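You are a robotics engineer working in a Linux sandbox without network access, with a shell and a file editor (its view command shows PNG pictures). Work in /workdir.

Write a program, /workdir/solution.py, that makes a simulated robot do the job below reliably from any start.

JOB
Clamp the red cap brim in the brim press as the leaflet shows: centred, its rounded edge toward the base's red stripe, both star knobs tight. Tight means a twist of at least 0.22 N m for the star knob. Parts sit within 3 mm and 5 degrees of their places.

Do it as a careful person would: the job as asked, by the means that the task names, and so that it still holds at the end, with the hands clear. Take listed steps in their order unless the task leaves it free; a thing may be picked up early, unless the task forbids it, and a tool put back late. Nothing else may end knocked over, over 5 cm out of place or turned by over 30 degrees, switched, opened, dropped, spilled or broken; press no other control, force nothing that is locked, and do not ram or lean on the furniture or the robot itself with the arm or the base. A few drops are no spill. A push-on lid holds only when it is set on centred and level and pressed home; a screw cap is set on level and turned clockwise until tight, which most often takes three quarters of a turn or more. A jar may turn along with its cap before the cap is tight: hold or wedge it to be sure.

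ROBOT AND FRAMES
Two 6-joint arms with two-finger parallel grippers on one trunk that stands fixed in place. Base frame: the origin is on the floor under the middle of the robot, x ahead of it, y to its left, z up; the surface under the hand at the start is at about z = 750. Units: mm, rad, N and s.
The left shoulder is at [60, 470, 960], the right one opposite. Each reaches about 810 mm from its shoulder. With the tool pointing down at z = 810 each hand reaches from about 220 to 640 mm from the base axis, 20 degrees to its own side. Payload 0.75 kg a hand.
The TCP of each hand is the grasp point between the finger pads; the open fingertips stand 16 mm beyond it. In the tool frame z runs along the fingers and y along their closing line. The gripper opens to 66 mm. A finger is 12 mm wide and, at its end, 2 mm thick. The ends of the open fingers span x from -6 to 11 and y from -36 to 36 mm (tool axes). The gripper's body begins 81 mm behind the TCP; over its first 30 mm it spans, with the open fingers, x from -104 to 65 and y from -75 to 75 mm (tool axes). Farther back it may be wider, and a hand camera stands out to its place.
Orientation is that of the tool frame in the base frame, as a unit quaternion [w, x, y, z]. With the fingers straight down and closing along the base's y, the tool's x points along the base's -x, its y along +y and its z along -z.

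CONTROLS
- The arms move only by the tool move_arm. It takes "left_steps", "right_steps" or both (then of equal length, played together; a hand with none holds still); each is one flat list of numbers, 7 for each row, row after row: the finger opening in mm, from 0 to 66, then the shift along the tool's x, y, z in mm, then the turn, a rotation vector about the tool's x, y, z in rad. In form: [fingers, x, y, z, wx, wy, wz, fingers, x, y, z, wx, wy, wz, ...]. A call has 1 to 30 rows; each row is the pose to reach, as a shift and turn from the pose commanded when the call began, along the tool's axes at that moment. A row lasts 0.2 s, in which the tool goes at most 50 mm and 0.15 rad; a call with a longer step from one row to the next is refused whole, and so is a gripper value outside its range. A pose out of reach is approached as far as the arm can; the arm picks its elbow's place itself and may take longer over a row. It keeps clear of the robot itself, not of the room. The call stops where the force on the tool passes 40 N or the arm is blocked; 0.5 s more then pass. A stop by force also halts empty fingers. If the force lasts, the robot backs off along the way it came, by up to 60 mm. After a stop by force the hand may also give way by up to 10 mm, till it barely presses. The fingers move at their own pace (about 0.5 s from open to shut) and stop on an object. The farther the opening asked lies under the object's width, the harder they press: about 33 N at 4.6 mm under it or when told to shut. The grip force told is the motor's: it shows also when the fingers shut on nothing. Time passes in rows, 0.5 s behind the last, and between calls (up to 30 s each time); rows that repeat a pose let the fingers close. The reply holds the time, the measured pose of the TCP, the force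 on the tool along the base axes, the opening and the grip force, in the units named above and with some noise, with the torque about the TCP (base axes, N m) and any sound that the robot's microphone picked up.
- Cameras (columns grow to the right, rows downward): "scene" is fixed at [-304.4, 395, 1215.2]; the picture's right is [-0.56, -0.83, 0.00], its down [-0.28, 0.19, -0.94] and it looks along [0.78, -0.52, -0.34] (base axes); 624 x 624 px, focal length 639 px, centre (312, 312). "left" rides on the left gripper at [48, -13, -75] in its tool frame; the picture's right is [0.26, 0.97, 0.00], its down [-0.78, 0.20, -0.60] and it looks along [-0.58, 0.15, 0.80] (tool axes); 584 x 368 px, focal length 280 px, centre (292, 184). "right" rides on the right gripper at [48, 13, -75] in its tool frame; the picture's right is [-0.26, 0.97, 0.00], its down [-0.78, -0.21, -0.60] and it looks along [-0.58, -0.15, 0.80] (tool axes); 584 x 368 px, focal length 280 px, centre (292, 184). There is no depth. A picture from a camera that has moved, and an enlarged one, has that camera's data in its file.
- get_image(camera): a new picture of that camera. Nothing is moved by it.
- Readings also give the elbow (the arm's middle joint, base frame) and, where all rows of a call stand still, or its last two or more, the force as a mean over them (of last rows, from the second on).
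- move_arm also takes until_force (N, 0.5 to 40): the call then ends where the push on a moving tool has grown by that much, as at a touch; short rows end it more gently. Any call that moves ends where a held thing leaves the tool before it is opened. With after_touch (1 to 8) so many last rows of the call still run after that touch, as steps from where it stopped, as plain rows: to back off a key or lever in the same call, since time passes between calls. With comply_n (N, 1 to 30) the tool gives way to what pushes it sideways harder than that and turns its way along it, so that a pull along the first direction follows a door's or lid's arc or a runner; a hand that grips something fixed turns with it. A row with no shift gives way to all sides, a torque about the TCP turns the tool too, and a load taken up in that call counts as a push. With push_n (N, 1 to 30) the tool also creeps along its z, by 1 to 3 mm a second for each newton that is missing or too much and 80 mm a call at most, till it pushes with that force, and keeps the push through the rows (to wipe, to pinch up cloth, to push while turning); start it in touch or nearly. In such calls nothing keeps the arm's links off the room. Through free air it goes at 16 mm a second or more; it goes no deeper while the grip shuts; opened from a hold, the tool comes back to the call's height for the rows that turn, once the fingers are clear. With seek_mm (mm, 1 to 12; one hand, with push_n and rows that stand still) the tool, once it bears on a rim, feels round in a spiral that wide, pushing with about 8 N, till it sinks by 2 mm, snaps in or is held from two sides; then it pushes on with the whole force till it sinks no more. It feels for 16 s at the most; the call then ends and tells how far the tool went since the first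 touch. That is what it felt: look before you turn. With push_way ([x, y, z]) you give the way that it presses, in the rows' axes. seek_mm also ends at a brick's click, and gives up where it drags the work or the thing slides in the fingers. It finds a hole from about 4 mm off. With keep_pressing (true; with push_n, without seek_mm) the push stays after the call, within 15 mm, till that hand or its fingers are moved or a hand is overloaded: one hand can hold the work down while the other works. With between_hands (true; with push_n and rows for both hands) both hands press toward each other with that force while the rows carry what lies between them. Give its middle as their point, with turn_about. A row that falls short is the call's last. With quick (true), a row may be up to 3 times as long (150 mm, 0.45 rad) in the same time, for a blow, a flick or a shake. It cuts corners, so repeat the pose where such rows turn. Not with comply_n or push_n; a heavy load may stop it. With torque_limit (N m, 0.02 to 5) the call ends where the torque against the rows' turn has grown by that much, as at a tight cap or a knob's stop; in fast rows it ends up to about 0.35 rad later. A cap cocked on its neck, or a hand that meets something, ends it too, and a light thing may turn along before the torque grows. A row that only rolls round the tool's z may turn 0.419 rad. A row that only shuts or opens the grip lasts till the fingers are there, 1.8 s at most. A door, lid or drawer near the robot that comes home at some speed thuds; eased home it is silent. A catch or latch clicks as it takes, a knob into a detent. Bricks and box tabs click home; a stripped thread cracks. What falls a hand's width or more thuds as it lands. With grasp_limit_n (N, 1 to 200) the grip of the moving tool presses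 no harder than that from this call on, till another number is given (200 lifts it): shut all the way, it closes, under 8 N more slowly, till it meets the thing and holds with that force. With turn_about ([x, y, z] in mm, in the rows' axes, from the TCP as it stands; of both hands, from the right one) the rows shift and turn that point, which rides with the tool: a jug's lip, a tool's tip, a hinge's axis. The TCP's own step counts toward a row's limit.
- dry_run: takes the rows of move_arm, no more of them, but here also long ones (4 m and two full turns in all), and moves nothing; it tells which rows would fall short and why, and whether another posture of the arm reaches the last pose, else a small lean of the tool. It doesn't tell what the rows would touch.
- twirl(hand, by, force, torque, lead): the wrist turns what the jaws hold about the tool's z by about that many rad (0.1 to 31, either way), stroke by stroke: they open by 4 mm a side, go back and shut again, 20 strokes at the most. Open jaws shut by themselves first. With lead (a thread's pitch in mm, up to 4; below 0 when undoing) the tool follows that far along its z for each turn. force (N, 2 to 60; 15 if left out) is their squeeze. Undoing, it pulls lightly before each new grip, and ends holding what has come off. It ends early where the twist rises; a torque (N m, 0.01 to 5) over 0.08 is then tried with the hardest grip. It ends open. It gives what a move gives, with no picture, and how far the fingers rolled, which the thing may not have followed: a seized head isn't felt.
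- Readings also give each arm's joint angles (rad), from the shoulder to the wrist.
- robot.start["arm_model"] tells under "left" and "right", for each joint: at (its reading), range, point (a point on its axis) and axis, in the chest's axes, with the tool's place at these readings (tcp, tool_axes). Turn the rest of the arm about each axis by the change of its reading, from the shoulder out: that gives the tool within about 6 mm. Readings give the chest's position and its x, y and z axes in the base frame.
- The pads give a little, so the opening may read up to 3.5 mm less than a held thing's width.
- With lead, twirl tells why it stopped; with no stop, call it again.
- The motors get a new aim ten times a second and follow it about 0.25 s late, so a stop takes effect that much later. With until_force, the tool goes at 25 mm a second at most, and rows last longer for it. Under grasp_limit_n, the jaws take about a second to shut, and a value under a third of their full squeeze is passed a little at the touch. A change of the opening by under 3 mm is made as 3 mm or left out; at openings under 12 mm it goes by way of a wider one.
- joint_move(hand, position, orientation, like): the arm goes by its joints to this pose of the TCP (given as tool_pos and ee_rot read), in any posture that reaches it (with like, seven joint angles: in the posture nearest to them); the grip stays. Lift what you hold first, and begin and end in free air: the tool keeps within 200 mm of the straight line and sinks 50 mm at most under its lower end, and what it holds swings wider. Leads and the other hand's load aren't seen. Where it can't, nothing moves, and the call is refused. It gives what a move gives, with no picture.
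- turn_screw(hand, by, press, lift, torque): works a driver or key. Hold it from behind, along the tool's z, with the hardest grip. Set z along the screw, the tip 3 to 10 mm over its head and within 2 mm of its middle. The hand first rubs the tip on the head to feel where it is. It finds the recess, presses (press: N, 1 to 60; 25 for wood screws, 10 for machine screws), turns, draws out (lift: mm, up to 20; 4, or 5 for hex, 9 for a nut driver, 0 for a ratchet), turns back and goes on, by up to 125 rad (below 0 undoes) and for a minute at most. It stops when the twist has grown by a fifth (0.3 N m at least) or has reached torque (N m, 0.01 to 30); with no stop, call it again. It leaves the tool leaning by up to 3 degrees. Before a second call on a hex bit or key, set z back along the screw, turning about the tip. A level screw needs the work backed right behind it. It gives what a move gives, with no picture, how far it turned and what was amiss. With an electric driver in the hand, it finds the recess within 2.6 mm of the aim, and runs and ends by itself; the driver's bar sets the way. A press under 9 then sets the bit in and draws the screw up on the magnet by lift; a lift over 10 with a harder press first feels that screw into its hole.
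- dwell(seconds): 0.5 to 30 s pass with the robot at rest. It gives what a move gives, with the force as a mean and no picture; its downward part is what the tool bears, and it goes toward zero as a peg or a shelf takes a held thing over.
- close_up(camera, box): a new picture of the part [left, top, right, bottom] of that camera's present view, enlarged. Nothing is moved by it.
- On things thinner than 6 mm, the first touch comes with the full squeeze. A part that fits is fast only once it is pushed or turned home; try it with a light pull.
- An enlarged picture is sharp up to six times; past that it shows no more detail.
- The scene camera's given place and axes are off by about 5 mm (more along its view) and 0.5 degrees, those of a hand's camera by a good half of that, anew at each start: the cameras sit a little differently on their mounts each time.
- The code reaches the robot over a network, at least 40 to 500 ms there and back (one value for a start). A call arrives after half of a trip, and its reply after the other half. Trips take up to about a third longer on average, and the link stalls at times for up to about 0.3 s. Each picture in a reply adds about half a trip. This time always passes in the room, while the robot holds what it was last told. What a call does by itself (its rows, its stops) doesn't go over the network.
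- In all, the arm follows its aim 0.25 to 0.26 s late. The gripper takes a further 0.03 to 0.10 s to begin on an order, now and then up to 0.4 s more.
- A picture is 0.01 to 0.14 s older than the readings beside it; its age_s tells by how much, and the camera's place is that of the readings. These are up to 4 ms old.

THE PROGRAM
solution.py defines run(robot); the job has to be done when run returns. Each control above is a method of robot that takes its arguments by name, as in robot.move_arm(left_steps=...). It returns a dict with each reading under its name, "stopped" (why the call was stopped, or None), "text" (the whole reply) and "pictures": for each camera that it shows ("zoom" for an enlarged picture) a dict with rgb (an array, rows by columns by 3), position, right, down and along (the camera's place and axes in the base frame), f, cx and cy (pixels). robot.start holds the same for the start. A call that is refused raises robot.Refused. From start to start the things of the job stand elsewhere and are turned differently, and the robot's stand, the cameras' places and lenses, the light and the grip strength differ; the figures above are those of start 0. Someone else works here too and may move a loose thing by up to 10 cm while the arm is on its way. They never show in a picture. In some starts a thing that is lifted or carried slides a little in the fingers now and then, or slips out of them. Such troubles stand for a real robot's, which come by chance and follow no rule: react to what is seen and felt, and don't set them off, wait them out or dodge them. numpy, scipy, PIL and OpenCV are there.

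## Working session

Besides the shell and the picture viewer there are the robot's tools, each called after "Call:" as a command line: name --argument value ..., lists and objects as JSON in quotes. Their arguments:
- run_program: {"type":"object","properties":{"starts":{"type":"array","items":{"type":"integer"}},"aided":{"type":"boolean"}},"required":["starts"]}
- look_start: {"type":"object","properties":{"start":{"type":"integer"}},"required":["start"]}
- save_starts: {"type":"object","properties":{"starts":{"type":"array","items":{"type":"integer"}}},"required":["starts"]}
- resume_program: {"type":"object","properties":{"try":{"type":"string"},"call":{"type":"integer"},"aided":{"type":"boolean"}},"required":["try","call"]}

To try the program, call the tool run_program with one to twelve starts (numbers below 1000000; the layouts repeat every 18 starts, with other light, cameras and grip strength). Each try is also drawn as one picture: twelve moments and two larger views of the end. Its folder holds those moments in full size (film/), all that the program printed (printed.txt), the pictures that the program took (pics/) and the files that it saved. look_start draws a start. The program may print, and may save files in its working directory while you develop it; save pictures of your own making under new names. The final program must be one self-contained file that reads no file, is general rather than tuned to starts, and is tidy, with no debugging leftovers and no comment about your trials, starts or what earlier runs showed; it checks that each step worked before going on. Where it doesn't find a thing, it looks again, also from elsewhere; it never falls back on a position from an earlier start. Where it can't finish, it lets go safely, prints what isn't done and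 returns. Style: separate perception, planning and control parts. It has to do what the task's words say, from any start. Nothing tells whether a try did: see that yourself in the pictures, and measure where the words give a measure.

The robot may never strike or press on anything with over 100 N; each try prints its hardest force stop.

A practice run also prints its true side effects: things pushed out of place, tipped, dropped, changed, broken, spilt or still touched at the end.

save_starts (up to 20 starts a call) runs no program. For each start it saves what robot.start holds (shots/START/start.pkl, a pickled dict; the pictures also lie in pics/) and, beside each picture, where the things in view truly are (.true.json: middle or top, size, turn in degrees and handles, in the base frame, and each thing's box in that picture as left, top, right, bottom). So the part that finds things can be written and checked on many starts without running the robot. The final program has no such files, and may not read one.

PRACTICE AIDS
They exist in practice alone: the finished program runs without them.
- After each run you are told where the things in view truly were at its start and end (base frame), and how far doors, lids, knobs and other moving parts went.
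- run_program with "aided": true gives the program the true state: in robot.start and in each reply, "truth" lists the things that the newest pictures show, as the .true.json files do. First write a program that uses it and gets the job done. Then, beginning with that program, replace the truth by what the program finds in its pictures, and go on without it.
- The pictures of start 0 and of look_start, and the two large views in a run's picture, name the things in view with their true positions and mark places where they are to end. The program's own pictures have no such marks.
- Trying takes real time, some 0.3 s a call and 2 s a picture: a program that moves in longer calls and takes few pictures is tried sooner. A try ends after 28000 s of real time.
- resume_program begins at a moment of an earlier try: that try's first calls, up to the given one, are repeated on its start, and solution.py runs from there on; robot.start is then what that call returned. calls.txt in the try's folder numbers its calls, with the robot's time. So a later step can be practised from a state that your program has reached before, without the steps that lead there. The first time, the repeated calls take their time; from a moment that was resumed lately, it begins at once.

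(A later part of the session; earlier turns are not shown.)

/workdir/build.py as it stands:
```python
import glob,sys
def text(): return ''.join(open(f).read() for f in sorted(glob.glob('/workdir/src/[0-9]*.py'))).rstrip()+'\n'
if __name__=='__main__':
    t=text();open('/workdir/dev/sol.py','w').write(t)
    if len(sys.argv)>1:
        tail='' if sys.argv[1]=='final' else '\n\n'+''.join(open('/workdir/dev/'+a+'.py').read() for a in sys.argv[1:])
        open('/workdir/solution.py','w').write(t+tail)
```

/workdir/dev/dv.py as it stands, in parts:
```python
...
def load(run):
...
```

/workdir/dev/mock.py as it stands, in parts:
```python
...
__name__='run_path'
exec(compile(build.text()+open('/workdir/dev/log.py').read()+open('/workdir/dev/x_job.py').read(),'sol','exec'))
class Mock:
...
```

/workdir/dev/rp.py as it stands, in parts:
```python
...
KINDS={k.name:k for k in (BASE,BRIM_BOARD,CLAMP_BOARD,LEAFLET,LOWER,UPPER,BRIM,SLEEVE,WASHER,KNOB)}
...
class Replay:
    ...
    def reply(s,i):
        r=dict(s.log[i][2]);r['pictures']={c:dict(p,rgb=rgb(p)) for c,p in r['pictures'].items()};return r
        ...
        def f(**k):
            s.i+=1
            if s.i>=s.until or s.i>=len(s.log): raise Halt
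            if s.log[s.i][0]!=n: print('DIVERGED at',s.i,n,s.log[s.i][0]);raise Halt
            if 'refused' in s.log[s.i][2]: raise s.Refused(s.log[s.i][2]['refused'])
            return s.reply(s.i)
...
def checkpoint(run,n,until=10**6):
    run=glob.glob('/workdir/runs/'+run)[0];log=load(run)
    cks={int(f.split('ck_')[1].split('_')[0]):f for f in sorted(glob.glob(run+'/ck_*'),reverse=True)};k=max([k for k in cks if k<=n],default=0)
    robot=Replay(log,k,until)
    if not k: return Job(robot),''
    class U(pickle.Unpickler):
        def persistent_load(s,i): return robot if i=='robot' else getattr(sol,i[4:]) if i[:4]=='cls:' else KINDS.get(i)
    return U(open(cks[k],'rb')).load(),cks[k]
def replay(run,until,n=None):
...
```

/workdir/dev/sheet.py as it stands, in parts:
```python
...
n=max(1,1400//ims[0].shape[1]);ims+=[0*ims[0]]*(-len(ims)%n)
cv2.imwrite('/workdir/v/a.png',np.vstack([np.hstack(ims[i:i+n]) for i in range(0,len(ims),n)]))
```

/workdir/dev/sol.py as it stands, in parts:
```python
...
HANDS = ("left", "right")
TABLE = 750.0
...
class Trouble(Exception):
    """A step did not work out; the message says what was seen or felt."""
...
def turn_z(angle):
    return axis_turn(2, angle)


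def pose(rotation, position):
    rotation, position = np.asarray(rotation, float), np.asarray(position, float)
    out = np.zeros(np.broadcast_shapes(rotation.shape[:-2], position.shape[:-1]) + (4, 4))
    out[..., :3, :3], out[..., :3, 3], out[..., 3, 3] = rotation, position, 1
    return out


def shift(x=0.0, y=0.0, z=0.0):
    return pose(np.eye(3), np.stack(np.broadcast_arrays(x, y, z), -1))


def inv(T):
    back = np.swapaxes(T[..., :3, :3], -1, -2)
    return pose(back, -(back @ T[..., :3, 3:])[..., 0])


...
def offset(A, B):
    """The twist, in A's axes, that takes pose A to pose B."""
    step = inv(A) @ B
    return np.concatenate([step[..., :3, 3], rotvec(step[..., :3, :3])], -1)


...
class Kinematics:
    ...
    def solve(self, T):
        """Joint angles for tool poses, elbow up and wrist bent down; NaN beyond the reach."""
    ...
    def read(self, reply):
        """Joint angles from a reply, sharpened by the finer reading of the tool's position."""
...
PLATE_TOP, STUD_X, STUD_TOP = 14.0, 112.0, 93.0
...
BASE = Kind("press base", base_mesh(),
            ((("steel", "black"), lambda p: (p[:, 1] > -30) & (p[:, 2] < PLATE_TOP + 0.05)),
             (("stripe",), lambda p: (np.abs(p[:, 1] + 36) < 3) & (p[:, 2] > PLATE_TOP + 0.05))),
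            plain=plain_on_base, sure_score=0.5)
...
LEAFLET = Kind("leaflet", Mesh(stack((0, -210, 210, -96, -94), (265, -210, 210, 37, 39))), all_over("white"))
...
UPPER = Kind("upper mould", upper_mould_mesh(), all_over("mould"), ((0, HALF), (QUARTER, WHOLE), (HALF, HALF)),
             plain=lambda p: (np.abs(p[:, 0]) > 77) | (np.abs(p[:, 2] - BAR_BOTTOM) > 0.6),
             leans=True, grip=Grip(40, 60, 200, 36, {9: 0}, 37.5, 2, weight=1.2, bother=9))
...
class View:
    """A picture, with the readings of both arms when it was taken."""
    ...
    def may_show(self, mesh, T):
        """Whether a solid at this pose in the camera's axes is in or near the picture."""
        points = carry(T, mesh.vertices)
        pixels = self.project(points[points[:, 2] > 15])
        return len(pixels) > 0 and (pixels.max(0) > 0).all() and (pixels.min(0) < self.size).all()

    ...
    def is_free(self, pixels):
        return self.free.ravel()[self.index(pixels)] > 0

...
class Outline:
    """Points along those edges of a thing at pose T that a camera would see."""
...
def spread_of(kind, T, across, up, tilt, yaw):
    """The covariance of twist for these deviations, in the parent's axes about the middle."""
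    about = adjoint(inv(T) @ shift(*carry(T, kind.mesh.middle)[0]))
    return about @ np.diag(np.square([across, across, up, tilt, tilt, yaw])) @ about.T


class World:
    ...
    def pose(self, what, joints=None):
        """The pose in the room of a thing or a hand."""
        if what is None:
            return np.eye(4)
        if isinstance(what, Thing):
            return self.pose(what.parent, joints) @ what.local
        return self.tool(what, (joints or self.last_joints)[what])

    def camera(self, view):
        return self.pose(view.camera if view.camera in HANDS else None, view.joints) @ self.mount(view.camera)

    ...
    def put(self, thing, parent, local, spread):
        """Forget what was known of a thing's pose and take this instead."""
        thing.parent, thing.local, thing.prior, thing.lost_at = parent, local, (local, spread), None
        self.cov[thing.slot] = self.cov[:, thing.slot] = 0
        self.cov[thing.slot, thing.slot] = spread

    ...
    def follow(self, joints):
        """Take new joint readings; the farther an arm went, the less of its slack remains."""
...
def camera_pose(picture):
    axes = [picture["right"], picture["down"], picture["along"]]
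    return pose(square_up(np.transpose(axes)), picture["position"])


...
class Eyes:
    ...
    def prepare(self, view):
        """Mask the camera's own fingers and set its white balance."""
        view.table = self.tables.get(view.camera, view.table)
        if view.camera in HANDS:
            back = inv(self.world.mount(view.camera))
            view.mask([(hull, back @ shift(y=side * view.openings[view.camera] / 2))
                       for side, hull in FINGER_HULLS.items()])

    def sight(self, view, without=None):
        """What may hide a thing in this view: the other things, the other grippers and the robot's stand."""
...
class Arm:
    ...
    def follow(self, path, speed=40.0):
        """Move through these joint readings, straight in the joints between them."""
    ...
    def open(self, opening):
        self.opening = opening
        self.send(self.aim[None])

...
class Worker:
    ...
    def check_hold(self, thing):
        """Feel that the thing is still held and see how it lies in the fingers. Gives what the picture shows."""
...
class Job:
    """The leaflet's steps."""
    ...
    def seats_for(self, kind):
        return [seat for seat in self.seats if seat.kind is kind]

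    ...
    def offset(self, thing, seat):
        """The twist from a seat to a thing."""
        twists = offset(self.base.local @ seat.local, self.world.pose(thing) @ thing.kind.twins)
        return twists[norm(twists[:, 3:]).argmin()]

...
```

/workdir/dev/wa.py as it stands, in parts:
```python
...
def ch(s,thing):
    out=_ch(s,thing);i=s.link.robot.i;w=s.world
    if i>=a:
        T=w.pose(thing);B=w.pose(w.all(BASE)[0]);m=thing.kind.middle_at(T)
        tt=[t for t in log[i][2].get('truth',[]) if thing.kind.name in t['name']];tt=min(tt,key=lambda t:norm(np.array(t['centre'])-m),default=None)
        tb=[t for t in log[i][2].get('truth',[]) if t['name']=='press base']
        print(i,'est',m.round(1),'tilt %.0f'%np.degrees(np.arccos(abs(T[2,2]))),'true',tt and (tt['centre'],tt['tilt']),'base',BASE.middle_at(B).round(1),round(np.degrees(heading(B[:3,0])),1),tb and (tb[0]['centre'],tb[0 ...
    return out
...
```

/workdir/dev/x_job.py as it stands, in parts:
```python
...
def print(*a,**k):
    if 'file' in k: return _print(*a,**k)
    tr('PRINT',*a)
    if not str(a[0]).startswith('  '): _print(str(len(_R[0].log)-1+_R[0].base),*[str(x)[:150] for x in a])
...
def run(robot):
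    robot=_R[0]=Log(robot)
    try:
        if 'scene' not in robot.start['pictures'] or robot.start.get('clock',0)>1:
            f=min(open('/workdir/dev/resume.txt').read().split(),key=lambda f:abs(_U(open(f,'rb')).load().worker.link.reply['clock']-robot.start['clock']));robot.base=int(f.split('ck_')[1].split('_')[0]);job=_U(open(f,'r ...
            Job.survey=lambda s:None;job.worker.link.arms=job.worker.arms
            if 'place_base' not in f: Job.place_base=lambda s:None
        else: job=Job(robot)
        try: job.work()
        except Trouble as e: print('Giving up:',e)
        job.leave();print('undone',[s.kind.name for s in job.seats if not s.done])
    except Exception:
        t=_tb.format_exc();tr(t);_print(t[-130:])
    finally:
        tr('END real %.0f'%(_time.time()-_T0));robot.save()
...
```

```bash
cd /workdir/dev && cat > old.py <<'E'
"""pictures of a run without log, read with the calibration of a logged run at the same start"""
import json
from rp import *
def old_view(eyes,run,name,opening):
    cam=name.split('_')[1];p=json.load(open('/workdir/runs/%s/pics/%s.json'%(run,name)));p['rgb']=cv2.imread('/workdir/runs/%s/pics/%s.png'%(run,name))[...,::-1]
    w=eyes.world;j=dict(w.last_joints);j[cam]=w.arms[cam].solve(camera_pose(p)@inv(w.mounts[cam]));w.follow(j)
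    v=View(cam,p,j,{h:opening for h in HANDS});eyes.prepare(v);return v
def overlay(eyes,v):
    im=(255*(v.rgb/np.quantile(v.rgb,.99)).clip(0,1)**.8).astype('uint8');S=3;im=cv2.resize(im,None,fx=S,fy=S,interpolation=cv2.INTER_CUBIC)
    for t in eyes.world.things:
        T=eyes.world.pose(t,v.joints)
        if not v.may_show(t.kind.mesh,inv(eyes.world.camera(v))@T) or t.kind is LEAFLET: continue
        o=Outline(t.kind,T,eyes.sight(v,t),900);ok=v.is_free(o.pixels)
        for (x,y),r in zip((o.pixels[ok]+.5)*S,o.rim[ok]): cv2.circle(im,(int(x),int(y)),1,(0,255,0) if r else (0,255,255),-1)
    return im[...,::-1]
E
cat > t1.py <<'E'
from old import *
job=replay('033_start244',341,329);w=job.world;e=job.eyes
base=job.base;T=shift(434.3,79.7,TABLE)@turn_z(np.radians(-139.1));w.put(base,None,T,spread_of(BASE,T,1.5,.05,.001,.01))
wa=job.worker.arms['left'].held;ims=[]
names=[f.split('/')[-1][:-4] for f in sorted(glob.glob('/workdir/runs/032_start244/pics/*left.png'))]
for n in [n for n in names if 316<=int(n[:3])<=412]:
    v=old_view(e,'032_start244',n,22.1);e.look=lambda c:v
    seen=job.worker.check_hold(wa);stud=base.local@shift(-STUD_X,0,STUD_TOP);d=(w.pose(wa)-stud)[:3,3]
    print(n,'off',d.round(1),'tilt %.0f'%np.degrees(np.arccos(abs(w.pose(wa)[2,2]))),'lean %.0f'%np.degrees(np.arccos(-w.pose('left')[2,2])),'loc',wa.local[:3,3].round(1),wa.local[:3,2].round(2),'stud',stud[:3,3].round(1),*['%s%d/%d'%(k.kind.name[:3],100*f.match,f.points) for k,f in seen.items()])
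    if n[:3] in('318','343','378','412'): ims.append(overlay(e,v)[:570,600:1200])
cv2.imwrite('/workdir/v/a.png',np.vstack([np.hstack(ims[:2]),np.hstack(ims[2:])]))
E
python t1.py
```

```text
316_left off [ -99.7 -255.5  -26.4] tilt 0 lean 29 loc [ 0.9 -0.  12.8] [-0.48 -0.01 -0.88] stud [519. 153. 843.] lea100/22 cla100/218 sta92/53 was100/85
318_left off [ 4.   2.3 22.2] tilt 1 lean 29 loc [ 1.   0.  12.8] [-0.48 -0.01 -0.88] stud [517.1 154.4 842.9] upp94/68 lea98/148 bri95/167 was92/83
321_left off [ 1.8 -0.3 22.3] tilt 3 lean 29 loc [ 1.1  0.1 12.6] [-0.53 -0.02 -0.85] stud [517.1 154.4 842.9] upp97/69 lea94/134 bri95/168 was92/80
324_left off [ 1.7 -0.2 22.6] tilt 0 lean 32 loc [ 1.   0.1 12.7] [-0.53 -0.02 -0.85] stud [517.2 154.3 842.9] upp97/69 lea100/206 bri96/160 was91/84
327_left off [ 5.8 -0.7 22.9] tilt 0 lean 33 loc [ 1.   0.1 12.7] [-0.54 -0.02 -0.84] stud [517.3 154.3 842.9] upp98/63 lea99/220 bri99/154 was93/78
330_left off [ 3.2 -0.5 23.9] tilt 0 lean 33 loc [ 1.   0.1 12.7] [-0.54 -0.03 -0.84] stud [517.4 154.2 842.9] upp98/65 lea98/221 bri98/154 was93/81
334_left off [ 2.2 -0.1 22.5] tilt 2 lean 33 loc [ 1.   0.1 12.7] [-0.56 -0.03 -0.82] stud [517.5 154.2 842.9] upp98/67 lea99/211 bri97/159 was88/78
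337_left off [ 5.5  0.3 22.6] tilt 0 lean 35 loc [ 1.1  0.2 12.5] [-0.57 -0.03 -0.82] stud [517.6 154.1 842.9] upp98/63 lea95/256 bri99/149 was87/79
340_left off [ 1.4  0.4 22.2] tilt 1 lean 35 loc [ 1.1  0.2 12.5] [-0.57 -0.03 -0.82] stud [517.6 154.1 842.9] upp97/67 lea93/256 bri99/151 was92/78
343_left off [ 5.3 -1.5 22.7] tilt 1 lean 35 loc [ 1.1  0.2 12.3] [-0.57 -0.03 -0.82] stud [517.7 154.  842.9] upp98/63 lea93/257 bri98/146 was90/84
346_left off [ 5.1  1.9 22.8] tilt 1 lean 35 loc [ 1.2  0.2 12.2] [-0.57 -0.03 -0.82] stud [517.7 154.  842.9] upp96/64 lea91/271 bri98/147 was94/79
349_left off [ 1.5 -2.1 23. ] tilt 0 lean 35 loc [ 1.2  0.2 12.1] [-0.57 -0.03 -0.82] stud [517.8 154.  842.9] upp98/67 lea94/257 bri98/152 was92/78
352_left off [ 7.2 -0.4 22.4] tilt 0 lean 35 loc [ 1.2  0.1 12. ] [-0.58 -0.03 -0.82] stud [517.8 154.  842.9] upp98/60 lea93/265 bri99/142 was93/77
356_left off [ 1.5  0.7 22.9] tilt 0 lean 35 loc [ 1.2  0.1 12. ] [-0.58 -0.03 -0.82] stud [517.9 154.  842.9] upp98/70 lea93/261 bri99/150 was88/79
359_left off [ 2.9 -3.8 22.8] tilt 0 lean 36 loc [ 1.2  0.1 11.9] [-0.58 -0.03 -0.82] stud [517.9 154.  842.9] upp98/66 lea92/270 bri99/148 was95/82
362_left off [ 6.6  1.8 22.7] tilt 1 lean 36 loc [ 1.2  0.2 11.8] [-0.58 -0.04 -0.81] stud [517.9 153.9 842.9] upp98/60 lea90/281 bri99/143 was96/77
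365_left off [ 0.3  0.5 21.8] tilt 1 lean 36 loc [ 1.2  0.1 11.7] [-0.58 -0.04 -0.81] stud [517.9 153.9 842.9] upp98/66 lea88/277 bri99/150 was97/77
368_left off [ 6.8 -1.4 22.6] tilt 0 lean 36 loc [ 1.2  0.1 11.7] [-0.59 -0.04 -0.8 ] stud [518.  153.9 842.9] upp96/62 lea89/288 bri99/142 was94/77
371_left off [ 4.2  3.3 22.4] tilt 0 lean 37 loc [ 1.2  0.2 11.6] [-0.59 -0.04 -0.8 ] stud [518.  153.9 842.9] upp98/62 lea86/289 bri98/148 was93/77
378_left off [ 1.7  0.  23.4] tilt 0 lean 36 loc [ 1.   0.1 11.7] [-0.59 -0.04 -0.8 ] stud [518.  153.9 842.9] upp98/63 lea89/218 bri79/194 was96/79
381_left off [ 2.4  2.9 21.9] tilt 0 lean 36 loc [ 1.   0.1 11.7] [-0.59 -0.04 -0.8 ] stud [518.  153.9 842.9] upp100/64 lea91/208 bri79/198 was93/79
384_left off [ 0.7  0.4 21.7] tilt 0 lean 36 loc [ 1.   0.1 11.8] [-0.59 -0.05 -0.8 ] stud [518.  153.9 842.9] upp96/65 lea89/215 bri79/198 was93/79
387_left off [ 4.4  0.5 21.2] tilt 0 lean 36 loc [ 0.9  0.1 11.8] [-0.59 -0.05 -0.8 ] stud [518.  153.9 842.9] upp96/62 lea91/211 bri79/192 was94/77
390_left off [-0.3  2.2 22.5] tilt 0 lean 36 loc [ 0.9  0.1 11.9] [-0.59 -0.05 -0.8 ] stud [518.  153.9 842.9] upp98/66 lea88/220 bri78/204 was92/77
393_left off [ 0.7 -0.2 22.3] tilt 0 lean 36 loc [ 0.8  0.1 11.9] [-0.59 -0.05 -0.8 ] stud [518.  153.9 842.9] upp96/66 lea90/214 bri79/199 was93/78
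396_left off [ 5.3  1.7 21.8] tilt 0 lean 37 loc [ 0.7  0.1 12.1] [-0.6  -0.05 -0.8 ] stud [518.  153.9 842.9] upp100/63 lea89/215 bri80/191 was90/77
400_left off [ 0.5  1.5 22.1] tilt 0 lean 37 loc [ 0.7  0.2 12.1] [-0.59 -0.05 -0.8 ] stud [518.  153.9 842.9] upp98/66 lea85/228 bri79/204 was94/77
403_left off [ 2.4  1.3 21.3] tilt 1 lean 36 loc [ 0.6  0.2 12.1] [-0.59 -0.05 -0.8 ] stud [518.  153.9 842.9] upp98/66 lea95/203 bri79/199 was96/75
406_left off [ 0.9  1.5 21.4] tilt 0 lean 36 loc [ 0.6  0.2 12.2] [-0.59 -0.05 -0.8 ] stud [518.  153.9 842.9] upp95/68 lea92/209 bri79/201 was96/77
409_left off [-0.2 -2.6 21.5] tilt 0 lean 37 loc [ 0.6  0.2 12.2] [-0.59 -0.05 -0.81] stud [518.  153.9 842.9] upp100/67 lea89/222 bri79/198 was97/77
412_left off [ 6.  -0.1 22.2] tilt 0 lean 36 loc [ 0.5  0.2 12.2] [-0.59 -0.06 -0.8 ] stud [518.  153.9 842.9] upp100/63 lea92/215 bri82/189 was94/77
```

View /workdir/v/a.png

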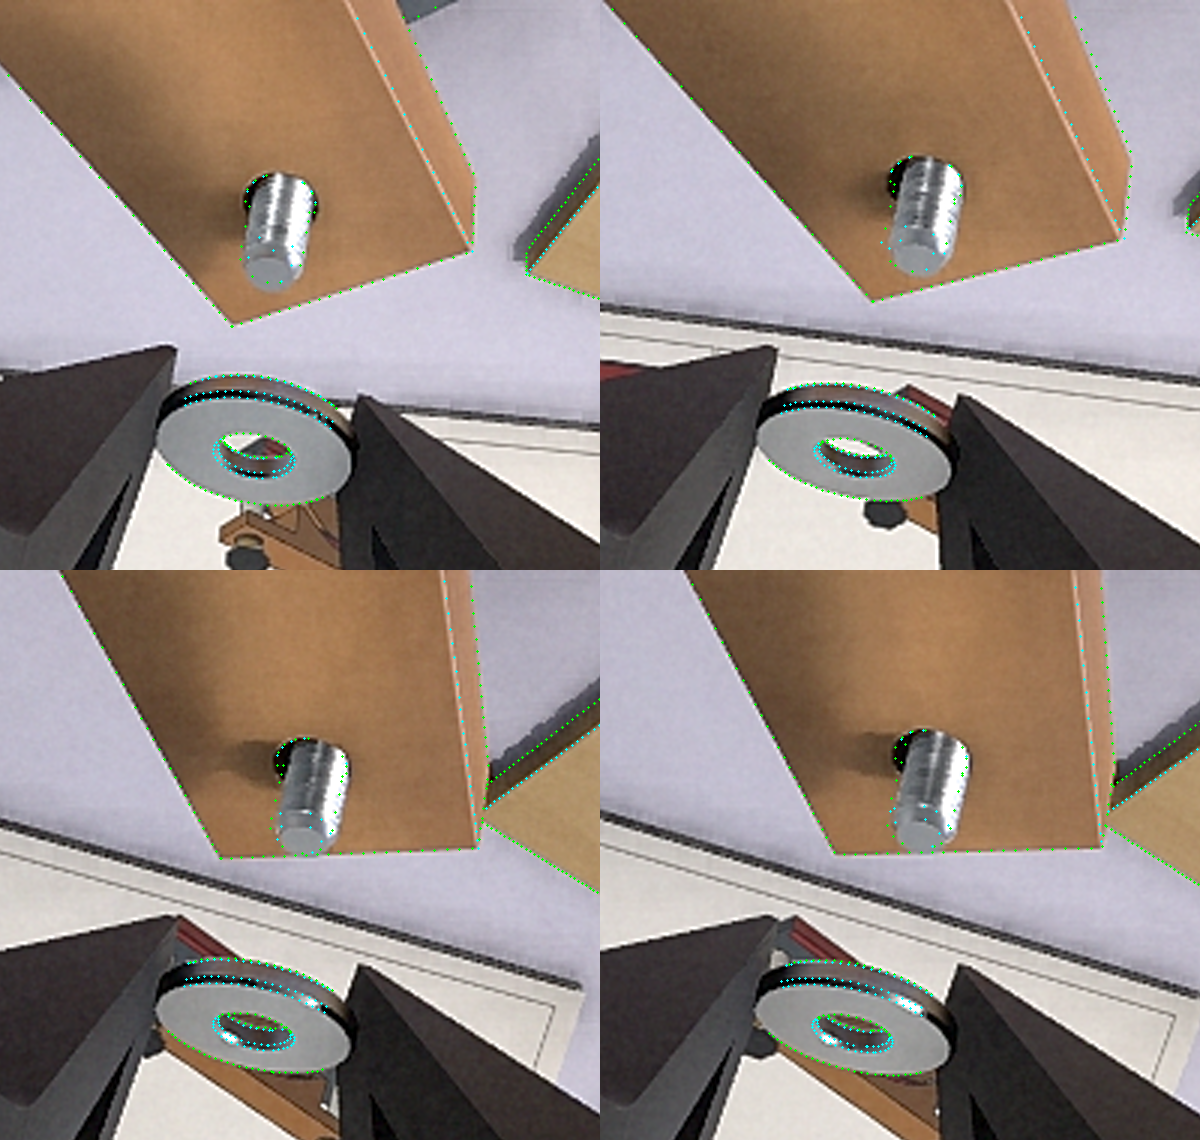

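```bash
cd /workdir/dev && cat > t2.py <<'E'
from rp import *
for run in sorted(glob.glob('/workdir/runs/03[013]_*')):
    fs=sorted(glob.glob(run+'/ck_*fillwasher*')+glob.glob(run+'/ck_*fillstar*'),key=lambda f:int(f.split('ck_')[1].split('_')[0]))
    out=[]
    for f in fs[:3]:
        job,_=checkpoint(run.split('/')[-1],int(f.split('ck_')[1].split('_')[0]))
        s=job.seats_for(UPPER)[0];o=job.offset(s.thing,s);sd=np.sqrt(np.diag(job.world.cov[s.thing.slot,s.thing.slot]))
        out.append('%s %.1f sd%.2f'%(o[:3].round(1),np.degrees(o[5]),sd[0]))
    print(run[-12:],*out,sep=' | ')
E
python t2.py; cd ..; sed -n 60,131p src/20_shapes.py; grep -n "class Outline" -A75 src/30_vision.py
```

```text
030_start200 | [-0.3 -0.1 -0.3] -0.2 sd0.14
030_start201
030_start202
030_start203
030_start204
030_start205 | [ 1.1 -0.3 -0.7] -0.2 sd0.20 | [ 1.  -0.4 -0.9] -0.2 sd0.10 | [ 0.9 -0.4 -0.9] -0.2 sd0.07
030_start206
030_start207
030_start208 | [ 0.4 -0.2 -0.5] -0.2 sd0.22 | [ 0.7 -0.3 -0.6] -0.2 sd0.11 | [ 0.8 -0.2 -0.6] -0.2 sd0.07
030_start209 | [ 0.6 -0.2  0.1] -0.0 sd0.19 | [ 0.7 -0.  -0.1] -0.0 sd0.16 | [ 0.6 -0.1 -0.4] 0.0 sd0.10
030_start210
030_start211
031_start218 | [ 1.   0.6 -0.3] -0.2 sd0.21 | [ 1.   0.7 -0.3] -0.1 sd0.11 | [ 0.9  0.6 -0.3] -0.1 sd0.09
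031_start219 | [-0.1 -0.6 -0.2] 0.0 sd0.18 | [ 0.4 -0.5 -0.3] 0.1 sd0.11 | [ 0.3 -0.7 -0.3] 0.0 sd0.10
031_start220 | [-0.2  0.2 -0.8] -0.5 sd0.14 | [ 0.1  0.2 -1.1] -0.5 sd0.09 | [-0.1  0.1 -1.1] -0.4 sd0.08
031_start221 | [-0.8  0.5 -0.5] -0.2 sd0.19 | [-0.8  0.5 -0.7] -0.2 sd0.10 | [-0.9  0.5 -0.8] -0.1 sd0.09
031_start222 | [ 0.5  1.  -0.3] -0.1 sd0.14 | [ 0.9  0.9 -0.5] -0.1 sd0.09 | [ 0.9  0.9 -0.6] -0.1 sd0.09
031_start224 | [-0.6 -0.2 -0.3] 0.1 sd0.18 | [-0.6  0.1 -0.4] 0.1 sd0.09 | [-0.7  0.  -0.4] 0.1 sd0.08
031_start225 | [-0.6 -0.2 -0.5] -0.3 sd0.17 | [-1.2 -0.1 -0.7] -0.4 sd0.08 | [-1.1 -0.  -0.7] -0.4 sd0.06
031_start228 | [-1.4  0.6 -0.2] 0.1 sd0.19 | [-0.9  0.3 -0.6] 0.0 sd0.11 | [-1.   0.2 -0.6] 0.1 sd0.09
031_start229 | [ 0.5 -0.3  0.4] -0.1 sd0.13 | [ 0.6 -0.6  0.1] -0.1 sd0.11 | [ 0.1 -0.6 -0.1] -0.1 sd0.09
031_start230 | [-0.5  0.1 -0.2] 0.3 sd0.15 | [-0.4  0.1 -0.4] 0.1 sd0.11 | [-0.5  0.1 -0.6] 0.1 sd0.11
033_start226 | [ 0.7  0.5 -0.4] -0.1 sd0.13 | [ 0.7  0.5 -0.4] -0.1 sd0.09 | [ 0.7 -0.  -0.4] -0.0 sd0.07
033_start242 | [ 0.2  0.1 -0.1] 0.3 sd0.18 | [ 0.3 -0.  -0.3] 0.2 sd0.10 | [-0.1 -0.3 -0.4] 0.3 sd0.07
033_start244 | [-1.1  0.4 -0.8] -0.3 sd0.15 | [-0.8  0.4 -0.8] -0.2 sd0.10 | [-0.8  0.2 -1. ] -0.2 sd0.09
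033_start260 | [ 0.4  0.2 -0.4] -0.4 sd0.15 | [ 0.4  0.1 -0.5] -0.3 sd0.09 | [ 0.3  0.  -0.5] -0.3 sd0.08
    x, y, bottom, top = np.broadcast_arrays(x, half_y, bottom, top)
    return np.stack([np.c_[x, -y, bottom], np.c_[x, y, bottom], np.c_[x, y, top], np.c_[x, -y, top]], 1)


def lathe(profile, sides=32, x=0.0, y=0.0):
    """A turned loft from (radius, z) pairs; a third number is the height of six lobes."""
    angle = np.arange(sides) * 2 * np.pi / sides
    rings = [(radius + sum(lobes) * np.cos(6 * angle), z) for radius, z, *lobes in profile]
    return [np.c_[x + r * np.cos(angle), y + r * np.sin(angle), np.full(sides, z)] for r, z in rings]


def tube(outer, inner, height, outer_chamfer, inner_chamfer):
    a, b = outer_chamfer, inner_chamfer
    return lathe([(outer - a, 0), (outer, a), (outer, height - a), (outer - a, height),
                  (inner + b, height), (inner, height - b), (inner, b), (inner + b, 0)])


PLATE_TOP, STUD_X, STUD_TOP = 14.0, 112.0, 93.0
BAR_BOTTOM, BAR_TOP = 29.0, 43.0
SLEEVE_LENGTH, WASHER_THICKNESS, KNOB_HEIGHT = 54.0, 3.0, 26.0
BOARD_TOP, PITCH = 8.0, 1.25


def base_mesh():
    lofts = [block(135, 42, 0, PLATE_TOP), block(130, 4.5, PLATE_TOP, PLATE_TOP + 0.1, y=-36)]
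    for side in (-1, 1):
        lofts += [lathe([(3.8, PLATE_TOP), (3.9, STUD_TOP - 1), (2.9, STUD_TOP)], 20, x=side * STUD_X),
                  block(50, 1.9, PLATE_TOP, PLATE_TOP + 4.5, y=side * 26.8),
                  block(1.9, 16, PLATE_TOP, PLATE_TOP + 4.5, x=side * 83.5)]
    return Mesh(*lofts)


def lower_mould_mesh():
    x = 95 * np.sin(np.linspace(-1, 1, 25) * np.arcsin(79.6 / 95))
    return Mesh(ribbon(x, 23, 0, np.sqrt(95 ** 2 - x ** 2) - 45))


def upper_mould_mesh():
    x = np.linspace(-69.7, 69.7, 19)
    arch = np.r_[0, np.sqrt(98 ** 2 - x ** 2) - 68.9, 0]
    holes = [lathe([(4.7, BAR_TOP - 0.05), (4.7, BAR_TOP + 0.02)], 20, x=side * STUD_X) for side in (-1, 1)]
    return Mesh(block(130, 20, BAR_BOTTOM, BAR_TOP),
                ribbon(np.r_[-77.2, x, 77.2], 20.05, arch, BAR_BOTTOM + 0.5), *holes)


def brim_mesh():
    """A curved shell; the rounded edge is toward -y and the section at x = 0 is centred."""
    t = np.sin(np.linspace(-1, 1, 41) * np.pi / 2)
    angle = t * np.arcsin(76.2 / 97.7)
    front = 38.7 - 67.8 * np.maximum(1 - np.abs(t) ** 2.52, 0) ** (1 / 2.17)
    back = 29.2 + 9.8 * t ** 2

    def edge(y, radius):
        return np.c_[radius * np.sin(angle), y, radius * np.cos(angle) - 59.9]

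    return Mesh(np.stack([edge(front, 95.3), edge(back, 95.3), edge(back, 97.7), edge(front, 97.7)], 1))


def knob_mesh():
    star = lathe([(9.9, 9.5), (17.35, 12.8, 1.5), (17.35, 22.8, 1.5), (16.2, 24, 1.4), (3, KNOB_HEIGHT)], 48)
    return Mesh(star, hollow=[lathe([(9.4, 0), (9.9, 0.5), (9.9, 9.5), (4.3, 9.5), (4.3, 1), (5.3, 0)], 24)])


def finger_mesh(side, levels, margin=0.0):
    """One finger in the tool's axes with the gripper shut."""
    return Mesh(stack(*[(z + margin * (z > 0), a - margin, b + margin, side * (c - margin), side * (d + margin))
                        for z, a, b, c, d in levels]))


FINGER_TIP = [(16, -1.8, 8.2, -0.1, 1.5), (-36, -20, 18.4, 4.9, 25)]
FINGER_ROOT = [(-36.1, -21, 19, 5, 27), (-42, -27, 23.5, 5.5, 27), (-52, -32, 26, 6.5, 27), (-82, -32, 26, 9, 27)]

156:class Outline:
157-    """Points along those edges of a thing at pose T that a camera would see."""
158-
159-    def __init__(self, kind, T, sight, count):
160-        mesh, self.view, self.back = kind.mesh, sight.view, inv(sight.camera)
161-        seen = self.back @ T
162-        facing = ((inv(seen)[:3, 3] - mesh.vertices[mesh.faces[:, 0]]) * mesh.normals).sum(1) > 0
163-        first, second = facing[mesh.edge_faces].T
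164-        chosen = np.flatnonzero((first != second) | (mesh.creased & first & second))
165-        start, end = np.moveaxis(mesh.vertices[mesh.edges[chosen]], 1, 0)
166-        lengths = np.cumsum(norm(end - start))
167-        distance = max(norm(carry(seen, mesh.middle))[0] - mesh.radius / 2, 40)
168-        gap = max(2.5 * distance / self.view.f, lengths[-1] / count)
169-        marks = np.arange(gap / 2, lengths[-1], gap)
170-        on = np.searchsorted(lengths, marks)
171-        self.tangents = unit(end - start)[on]
172-        self.points = end[on] - self.tangents * (lengths[on] - marks)[:, None]
173-        self.rim = (first != second)[chosen][on]
174-        outward = mesh.normals[mesh.edge_faces[chosen][on]].sum(1)
175-        across = np.cross(self.points - inv(seen)[:3, 3], self.tangents)
176-        self.tangents *= np.where((across * outward).sum(1) < 0, -1, 1)[:, None]
177-        self.keep((carry(seen, self.points)[:, 2] > 15) & kind.plain(self.points))
178-        self.keep(~hidden(carry(seen, self.points), [(mesh, seen)] + sight.solids))
179-        self.place(T)
180-
181-    def keep(self, which):
182-        self.points, self.tangents, self.rim = self.points[which], self.tangents[which], self.rim[which]
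183-
184-    def place(self, T):
185-        """Pixels, outward normals, and the slope of each point's move along its normal by twist."""
186-        seen = self.back @ T
187-        points = carry(seen, self.points)
188-        across = np.cross(points, self.tangents @ seen[:3, :3].T)
189-        across /= np.maximum(norm(across[:, :2]), 1e-9)[:, None]
190-        self.pixels, self.normals = self.view.project(points), across[:, :2]
191-        self.scale = self.view.f / np.maximum(points[:, 2], 1)
192-        slope = across * self.scale[:, None] @ seen[:3, :3]
193-        self.slopes = np.c_[slope, np.cross(self.points, slope)]
194-
195-    def evidence(self, colours, poses, level):
196-        """For each of many poses, how well the points lie on edges across their normals where the colours end."""
197-        pixels = self.view.project(carry((self.back @ poses).astype(np.float32), self.points.astype(np.float32)))
198-        at, (x, y) = self.view.index(pixels, level), self.normals.T
199-        terms = [(self.view.edge_map(level), np.c_[x * x - y * y, 2 * x * y])]
200-        if colours:
201-            terms.append((self.view.fade_map(colours, level), self.normals))
202-        return np.mean([field[at].reshape(len(poses), -1) @ ways.ravel().astype(np.float32)
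203-                        for field, ways in terms], 0) / 127
204-
205-
206-@dataclass
207-class Fit:
208-    """A fitted pose. A twist x from it costs x'Hx / 2 - g'x, with H information and g pull."""
209-    pose: np.ndarray
210-    information: np.ndarray = field(default_factory=lambda: np.zeros((6, 6)))
211-    pull: np.ndarray = field(default_factory=lambda: np.zeros(6))
212-    points: int = 0        # points of the rim in view
213-    match: float = 0.0     # the share of them that lie on an edge
214-    detail: float = 0.0    # that share among the points of the inner edges
215-    enough: float = 0.55
216-
217-    @property
218-    def merit(self):
219-        """For choosing between fits of one thing in one picture."""
220-        return self.match + 0.5 * self.detail
221-
222-    @property
223-    def good(self):
224-        return self.points >= 20 and self.match >= self.enough
225-
226-
227-def search(kind, sights, T, spread, colours):
228-    """The best pose that the covariance allows: by the rim and these colours, or without any by all edges."""
229-    outlines = [Outline(kind, T, sight, 260) for sight in sights]
230-    outlines = [outline for outline in outlines if outline.rim.sum() > 5]
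231-    if not outlines:
```

```bash
cd /workdir && cat dev/mkck.py; cat dev/resume.txt; python - <<'E'
import glob
for run,pic in (('032_start244','306_right'),('032_start260','276_right'),('032_start260','266_right')):
    calls=[l.split() for l in open('runs/%s/calls.txt'%run)]
    g=[c for c in calls if c[-1]=='get_image'];pics=sorted(f.split('/')[-1][:-4] for f in glob.glob('runs/%s/pics/*.png'%run))
    pics=[p for p in pics if not p.startswith('000')]
    print(len(g),len(pics),[(p,c[0]) for p,c in zip(pics,g) if abs(int(p[:3])-int(pic[:3]))<9])
E
sed -n 227,386p src/30_vision.py
```

```text
"""mkck.py RUN N: checkpoint after call N"""
from rp import *
run,n=sys.argv[1],int(sys.argv[2])
job=replay(run,n+1)
for a in('survey','place_base'): job.__dict__.pop(a,None)
class P(pickle.Pickler):
    def persistent_id(s,o):
        if isinstance(o,Kind): return o.name if o.name in KINDS else 'finger'
        if isinstance(o,Replay): return 'robot'
        if isinstance(o,type) and getattr(sol,o.__name__,None) is o and o.__module__=='sol': return 'cls:'+o.__name__
        if isinstance(o,View) and not getattr(o,'blank',False): return 'view'
for v in job.worker.blanks.values(): v.blank=True;v.maps={}
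os.makedirs('/workdir/dev/cks',exist_ok=True)
f=f'/workdir/dev/cks/ck_{n}_{run}.pkl';P(open(f,'wb')).dump(job);print(f)
/workdir/dev/cks/ck_125_028_start115.pkl
219 219 [('299_right', '260'), ('301_right', '262'), ('303_right', '264'), ('306_right', '267'), ('309_left', '270'), ('311_left', '272')]
106 106 [('269_right', '235'), ('272_right', '237'), ('276_right', '241'), ('278_right', '243'), ('281_right', '246'), ('284_right', '249')]
106 106 [('260_right', '226'), ('262_right', '228'), ('264_right', '230'), ('267_right', '233'), ('269_right', '235'), ('272_right', '237')]
def search(kind, sights, T, spread, colours):
    """The best pose that the covariance allows: by the rim and these colours, or without any by all edges."""
    outlines = [Outline(kind, T, sight, 260) for sight in sights]
    outlines = [outline for outline in outlines if outline.rim.sum() > 5]
    if not outlines:
        return T
    extent = max(np.ptp(outline.pixels, axis=0).min() for outline in outlines)
    for outline in outlines if colours else ():
        outline.keep(outline.rim)
        outline.place(T)
    slopes = np.vstack([outline.slopes for outline in outlines])
    root = np.linalg.cholesky(spread)
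    motion = (slopes @ root).T @ (slopes @ root) / len(slopes)
    blur = np.sqrt(np.trace(motion))
    if blur < 1.0:
        return T
    top = int(np.clip(np.log2(min(blur / 2, extent / 7) + 1e-9), 0, 3))
    draw = np.random.default_rng(0).standard_normal
    trials = np.vstack([np.zeros(6), draw((int(np.clip(100 * (blur / 2 ** top) ** 2, 200, 3000)), 6))])
    for level in np.repeat(np.arange(top, -1, -1), 2):
        poses = T @ nudge(trials @ root.T)
        merit = sum(outline.evidence(colours, poses, level) for outline in outlines)
        best = trials[np.argsort(0.5 * (trials ** 2).sum(1) - 150 * merit / len(slopes))[:20]]
        jitter = np.linalg.cholesky(np.linalg.inv(4 * np.eye(6) + motion / (0.45 * 2 ** level) ** 2))
        trials = np.vstack([best, np.repeat(best, 15, 0) + draw((300, 6)) @ jitter.T])
    return T @ nudge(root @ best[0])


def fit(kind, sights, guess, spread, by_colour=True):
    """Fit a thing's edges to the pictures, from a guess with this covariance of twist."""
    T = search(kind, sights, guess, spread, kind.colours if by_colour else ())
    stiffness = np.linalg.inv(spread)
    for reach in (2.0, 1.5, 1.2, 1.0, 1.0):
        if reach in (2.0, 1.2):
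            outlines = [Outline(kind, T, sight, 700) for sight in sights]
            for outline in outlines:
                outline.keep(outline.view.is_free(outline.pixels))
        result, counts = Fit(T), np.zeros(4, int)
        for outline in (outline for outline in outlines if len(outline.points)):
            outline.place(T)
            slack = max(1.0, 0.25 * np.median(outline.scale))
            miss, clear = outline.view.edges_near(outline.pixels, outline.normals, reach * slack)
            weight = clear * np.where(outline.rim, 1, 0.5) / (1 + (miss / (0.6 * reach * slack)) ** 2) ** 2
            weight /= (0.4 * slack) ** 2 * max(1, weight.sum() / 25)
            terms = np.c_[outline.slopes, miss, outline.rim]
            sums = terms.T @ (terms * weight[:, None])
            sums -= np.outer(sums[7], sums[7]) / (sums[7, 7] + HALO ** -2)
            result.information += sums[:6, :6]
            result.pull += sums[:6, 6]
            on_edge = (clear > 0) & (np.abs(miss) < 0.9 * slack)
            counts += np.sum([outline.rim, ~outline.rim, outline.rim & on_edge, ~outline.rim & on_edge], 1)
        result.points, (result.match, result.detail) = counts[0], counts[2:] / np.maximum(counts[:2], 1)
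        if kind.round:
            result.information[5] = result.information[:, 5] = result.pull[5] = 0
        T = T @ nudge(np.linalg.solve(result.information + stiffness,
                                      result.pull - stiffness @ offset(guess, T)))
    return result


def colour_match(kind, sights, T):
    """How well the visible surface of a thing at pose T shows the colours it should."""
    points, normals = kind.surface
    agreed, counted = np.zeros((2, len(kind.coats)))
    for sight in sights:
        seen = inv(sight.camera) @ T
        spots = carry(seen, points)
        pixels = sight.view.project(spots)
        facing = -(unit(spots) * (normals @ seen[:3, :3].T)).sum(1)
        weights = np.where(facing > 0.2, facing, 0) * sight.view.is_free(pixels)
        weights[weights > 0] *= ~hidden(spots[weights > 0], [(kind.mesh, seen)] + sight.solids)
        for i, (colours, where) in enumerate(kind.coats):
            share = sight.view.share(colours).ravel()[sight.view.index(pixels)] / 255
            agreed[i] += (weights * share)[where(points)].sum()
            counted[i] += weights[where(points)].sum()
    return (agreed / np.maximum(counted, 1e-9)) @ np.sqrt(counted) / max(np.sqrt(counted).sum(), 1e-9)


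# ======================================================================================
# Perception: searching the table for a kind of thing by its colours
# ======================================================================================

class Grid:
    """Square cells over a part of the table; maps on it are indexed [x, y]."""

    def __init__(self, low, high, cell):
        self.low, self.cell = np.array(low, float), cell
        self.shape = tuple(((high - self.low) // cell).astype(int) + 1)

    def index(self, points):
        cells = np.nan_to_num(np.round((points[..., :2] - self.low) / self.cell)).astype(int)
        return np.clip(cells[..., 0], 0, self.shape[0] - 1), np.clip(cells[..., 1], 0, self.shape[1] - 1)

    def point(self, i, j):
        return self.low + self.cell * np.stack([i, j], -1)

    def sample(self, sight, image, height):
        """A picture's values at the cells raised to this height; zero behind the camera."""
        view = sight.view
        lens = np.array([[view.f, 0, view.centre[0]], [0, view.f, view.centre[1]], [0, 0, 1]])
        cells = np.array([[0, self.cell, self.low[0]], [self.cell, 0, self.low[1]], [0, 0, height], [0, 0, 1]])
        mapping = lens @ inv(sight.camera)[:3] @ cells
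        i, j = np.ogrid[:self.shape[0], :self.shape[1]]
        ahead = mapping[2, 0] * j + mapping[2, 1] * i + mapping[2, 2] > 20
        return ahead * cv2.warpPerspective(image, mapping, self.shape[::-1],
                                           flags=cv2.INTER_LINEAR | cv2.WARP_INVERSE_MAP)


def disc(radius):
    return cv2.getStructuringElement(cv2.MORPH_ELLIPSE, (2 * int(radius) + 1,) * 2)


class ColourVolume:
    """For layers of cells above the table, how much of a colour all pictures show there."""
    LAYER = 7.0

    def __init__(self, sights, grid):
        self.sights, self.grid, self.layers, self.shares = sights, grid, {}, {}

    def layer(self, colours, number):
        if (colours, number) not in self.layers:
            if colours not in self.shares:
                self.shares[colours] = [s.view.free * (s.view.share(colours) if colours else 255) for s in self.sights]
            total = sum(self.grid.sample(sight, share, TABLE + number * self.LAYER) / np.float32(255)
                        for sight, share in zip(self.sights, self.shares[colours]))
            self.layers[colours, number] = total / (self.layer((), number) + 0.3) if colours else total
        return self.layers[colours, number]

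    def mean(self, colours, points):
        """For each cell, the mean share at these points taken relative to it."""
        total = np.zeros(self.grid.shape, np.float32)
        for x, y, z in points:
            i, j = int(round(x / self.grid.cell)), int(round(y / self.grid.cell))
            values = self.layer(colours, int(round((z - TABLE) / self.LAYER)))
            target = total[max(-i, 0):max(len(total) - i, 0), max(-j, 0):max(total.shape[1] - j, 0)]
            target += values[max(i, 0):, max(j, 0):][:target.shape[0], :target.shape[1]]
        return total / len(points)

    def proposals(self, kind, count, allowed=True, floor=None):
        """Likely (score, roll, yaw, x, y) of a kind: its colours inside, and not around it."""
        points, normals = kind.surface
        out = []
        for roll, period in kind.rests:
            T = kind.resting(roll, 0, 0, 0, floor or TABLE + (BOARD_TOP + kind.lifts[-1]) / 2)
            upward = (normals @ T[:3, :3].T)[:, 2] > -0.5
            patches = [(colours, carry(T, points[where(points) & upward])) for colours, where in kind.coats]
            weights = np.sqrt([len(spots) for _, spots in patches if len(spots)]) ** (1 + kind.small)
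            patches = [(colours, spots[::len(spots) // 24 + 1]) for colours, spots in patches if len(spots)]
            corners = carry(T, kind.mesh.vertices)
            rays = turn_z(np.arange(16) * WHOLE / 16 + 0.2)[:, :3, 0]
            reach = ((np.abs(corners[:, :2]).max(0) + 9) / np.abs(rays[:, :2])).min(1)
            around = rays * reach[:, None] + Z * corners[:, 2].mean()
            yaws = np.arange(0, max(period, 0.01), np.clip(7 / kind.mesh.radius, 0.1, WHOLE / 12))
            inside = [[self.mean(colours, carry(turn, spots)) for colours, spots in patches] for turn in turn_z(yaws)]
            outside = [self.mean(kind.colours, carry(turn, around)) for turn in turn_z(yaws)]
            scores = np.average(inside, 1, weights) - 0.6 * np.array(outside)
            best = scores.max(0) * allowed
            peaks = np.argwhere((best == ndimage.maximum_filter(best, 7)) & (best > 0.08))
            out += [(best[i, j], roll, yaws[scores[:, i, j].argmax()], *self.grid.point(i, j)) for i, j in peaks]
        return sorted(out, reverse=True)[:count]
```

```bash
cd /workdir/dev && cat > mk2.py <<'E'
"""a checkpoint for a run without log, from a logged run at the same start"""
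from rp import *
def save(job,n,name):
    class P(pickle.Pickler):
        def persistent_id(s,o):
            if isinstance(o,Kind): return o.name if o.name in KINDS else 'finger'
            if isinstance(o,Replay): return 'robot'
            if isinstance(o,type) and getattr(sol,o.__name__,None) is o and o.__module__=='sol': return 'cls:'+o.__name__
            if isinstance(o,View) and not getattr(o,'blank',False): return 'view'
    f=f'/workdir/dev/cks/ck_{n}_{name}.pkl';P(open(f,'wb')).dump(job);return f
out=[]
for src,k,dst,n,(x,y,yaw) in (('033_start244',329,'032_start244',267,(434.3,79.7,-139.1)),('033_start260',211,'032_start260',233,(406.3,-49,145.2))):
    job,f=checkpoint(src,k);w=job.world
    T=shift(x,y,TABLE)@turn_z(np.radians(yaw));w.put(job.base,None,T,spread_of(BASE,T,1,.05,.001,.006))
    for a in job.worker.arms.values(): a.in_step=False
    clock=float(open('/workdir/runs/%s/calls.txt'%dst).read().split('\n')[n-1].split()[1]);job.worker.link.reply['clock']=clock
    print(f,clock,[(s.kind.name,s.done,w.pose(s.thing)[:3,3].round().tolist()) for s in job.seats[5:]])
    out.append(save(job,n,dst))
open('resume.txt','w').write(' '.join(out))
E
python mk2.py; cat > x_stop.py <<'E'
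def _stop(s,seat): raise Trouble('stop')
Job.screw_on=_stop
E
cd .. && python - <<'E'
s=open('dev/x_job.py').read()
s=s.replace("job.worker.link.arms=job.worker.arms\n","job.worker.link.arms=job.worker.arms\n            job.world.follow({h:a.read(robot.start) for h,a in job.world.arms.items()})\n            for a in job.worker.arms.values():\n                if not a.in_step: a.aim=a.q\n")
open('dev/x_job.py','w').write(s)
E
python build.py log x_job x_stop
```

```text
/workdir/runs/033_start244/ck_329_fillwasher.pkl 631.8 [('washer', True, [349.0, 6.0, 833.0]), ('washer', False, [418.0, -103.0, 768.0]), ('star knob', False, [341.0, -163.0, 758.0]), ('star knob', False, [314.0, -106.0, 758.0])]
/workdir/runs/033_start260/ck_211_fillwasher.pkl 472.1 [('washer', True, [314.0, 15.0, 833.0]), ('washer', False, [455.0, -268.0, 768.0]), ('star knob', False, [677.0, -284.0, 774.0]), ('star knob', False, [379.0, -207.0, 758.0])]
```

```bash
cd /workdir/dev && sed -i "s|    for a in job.worker.arms.values(): a.in_step=False|    for a in job.worker.arms.values(): a.in_step=False\n    if '260' in dst: job.seats[6].thing.local[:2,3]=459,-213|" mk2.py && python mk2.py
```

```text
/workdir/runs/033_start244/ck_329_fillwasher.pkl 631.8 [('washer', True, [349.0, 6.0, 833.0]), ('washer', False, [418.0, -103.0, 768.0]), ('star knob', False, [341.0, -163.0, 758.0]), ('star knob', False, [314.0, -106.0, 758.0])]
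/workdir/runs/033_start260/ck_211_fillwasher.pkl 472.1 [('washer', True, [314.0, 15.0, 833.0]), ('washer', False, [459.0, -213.0, 768.0]), ('star knob', False, [677.0, -284.0, 774.0]), ('star knob', False, [379.0, -207.0, 758.0])]
```

Call:
resume_program --try "032_start244" --call 267 --aided true

```text
start 244: the program ran to its end; ended at 747 s after 53 calls; force stops 0; side effects: none; picture: runs/034_start244/film.png
truly, at the start (base frame, mm): press base middle [447.0, 76.0, 796.0], turned 152.0 degrees; lower mould middle [384.0, 285.0, 783.0], turned 45.0 degrees; cap brim middle [530.0, 312.0, 788.0], turned -96.0 degrees; upper mould middle [446.0, -223.0, 780.0], turned 4.0 degrees; stop sleeve middle [379.0, -107.0, 785.0], turned -73.0 degrees; washer middle [419.0, -104.0, 769.0], turned -86.0 degrees; stop sleeve middle [615.0, -96.0, 760.0], turned 94.0 degrees; washer middle [422.0, -159.0, 769.0], turned -86.0 degrees; star knob middle [316.0, -107.0, 771.0], turned 16.0 degrees; star knob middle [342.0, -164.0, 771.0], turned -86.0 degrees; clamp board middle [443.0, -163.0, 761.0], turned -86.0 degrees; brim board middle [470.0, 319.0, 777.0], turned -96.0 degrees; cap brush middle [559.0, -378.0, 766.0], turned -62.0 degrees
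truly, at the end (base frame, mm): press base middle [435.0, 80.0, 796.0], turned -139.0 degrees; lower mould middle [434.0, 80.0, 789.0], turned 41.0 degrees; cap brim middle [437.0, 76.0, 798.0], turned -139.0 degrees; upper mould middle [434.0, 79.0, 810.0], turned -139.0 degrees; stop sleeve middle [350.0, 5.0, 791.0], turned -13.0 degrees; washer middle [518.0, 154.0, 833.0], turned 15.0 degrees; stop sleeve middle [519.0, 153.0, 791.0], turned -9.0 degrees; washer middle [350.0, 6.0, 833.0], turned -40.0 degrees; star knob middle [315.0, -107.0, 771.0], turned 16.0 degrees; star knob middle [342.0, -165.0, 771.0], turned -86.0 degrees; brim board middle [470.0, 319.0, 777.0], turned -96.0 degrees; box lid middle [613.0, 558.0, 850.0], turned -88.0 degrees; cap brush middle [559.0, -378.0, 766.0], turned -62.0 degrees; baseball cap middle [644.0, 555.0, 824.0], its own corners [[515.0, 634.0, 788.0], [515.0, 491.0, 777.0], [723.0, 480.0, 810.0], [720.0, 616.0, 832.0]], 71% lying open; lint roller roll middle [572.0, -557.0, 776.0], turned to 0.0 degrees (shut 0.0, open 360.0); baseball cap middle [622.0, 564.0, 799.0], its own corners [[473.0, 630.0, 765.0], [483.0, 480.0, 763.0], [693.0, 488.0, 765.0], [750.0, 657.0, 812.0]], 68% lying open
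truly, parts that move: lint roller roll turns from 0 (shut) to 360 (open) degrees: 0 at the start, 0 to 0 on the way, 0 at the end
290 Trouble: the fingers closed to 0 mm at the washer.
315 Giving up: stop
320 undone ['star knob', 'star knob']
```

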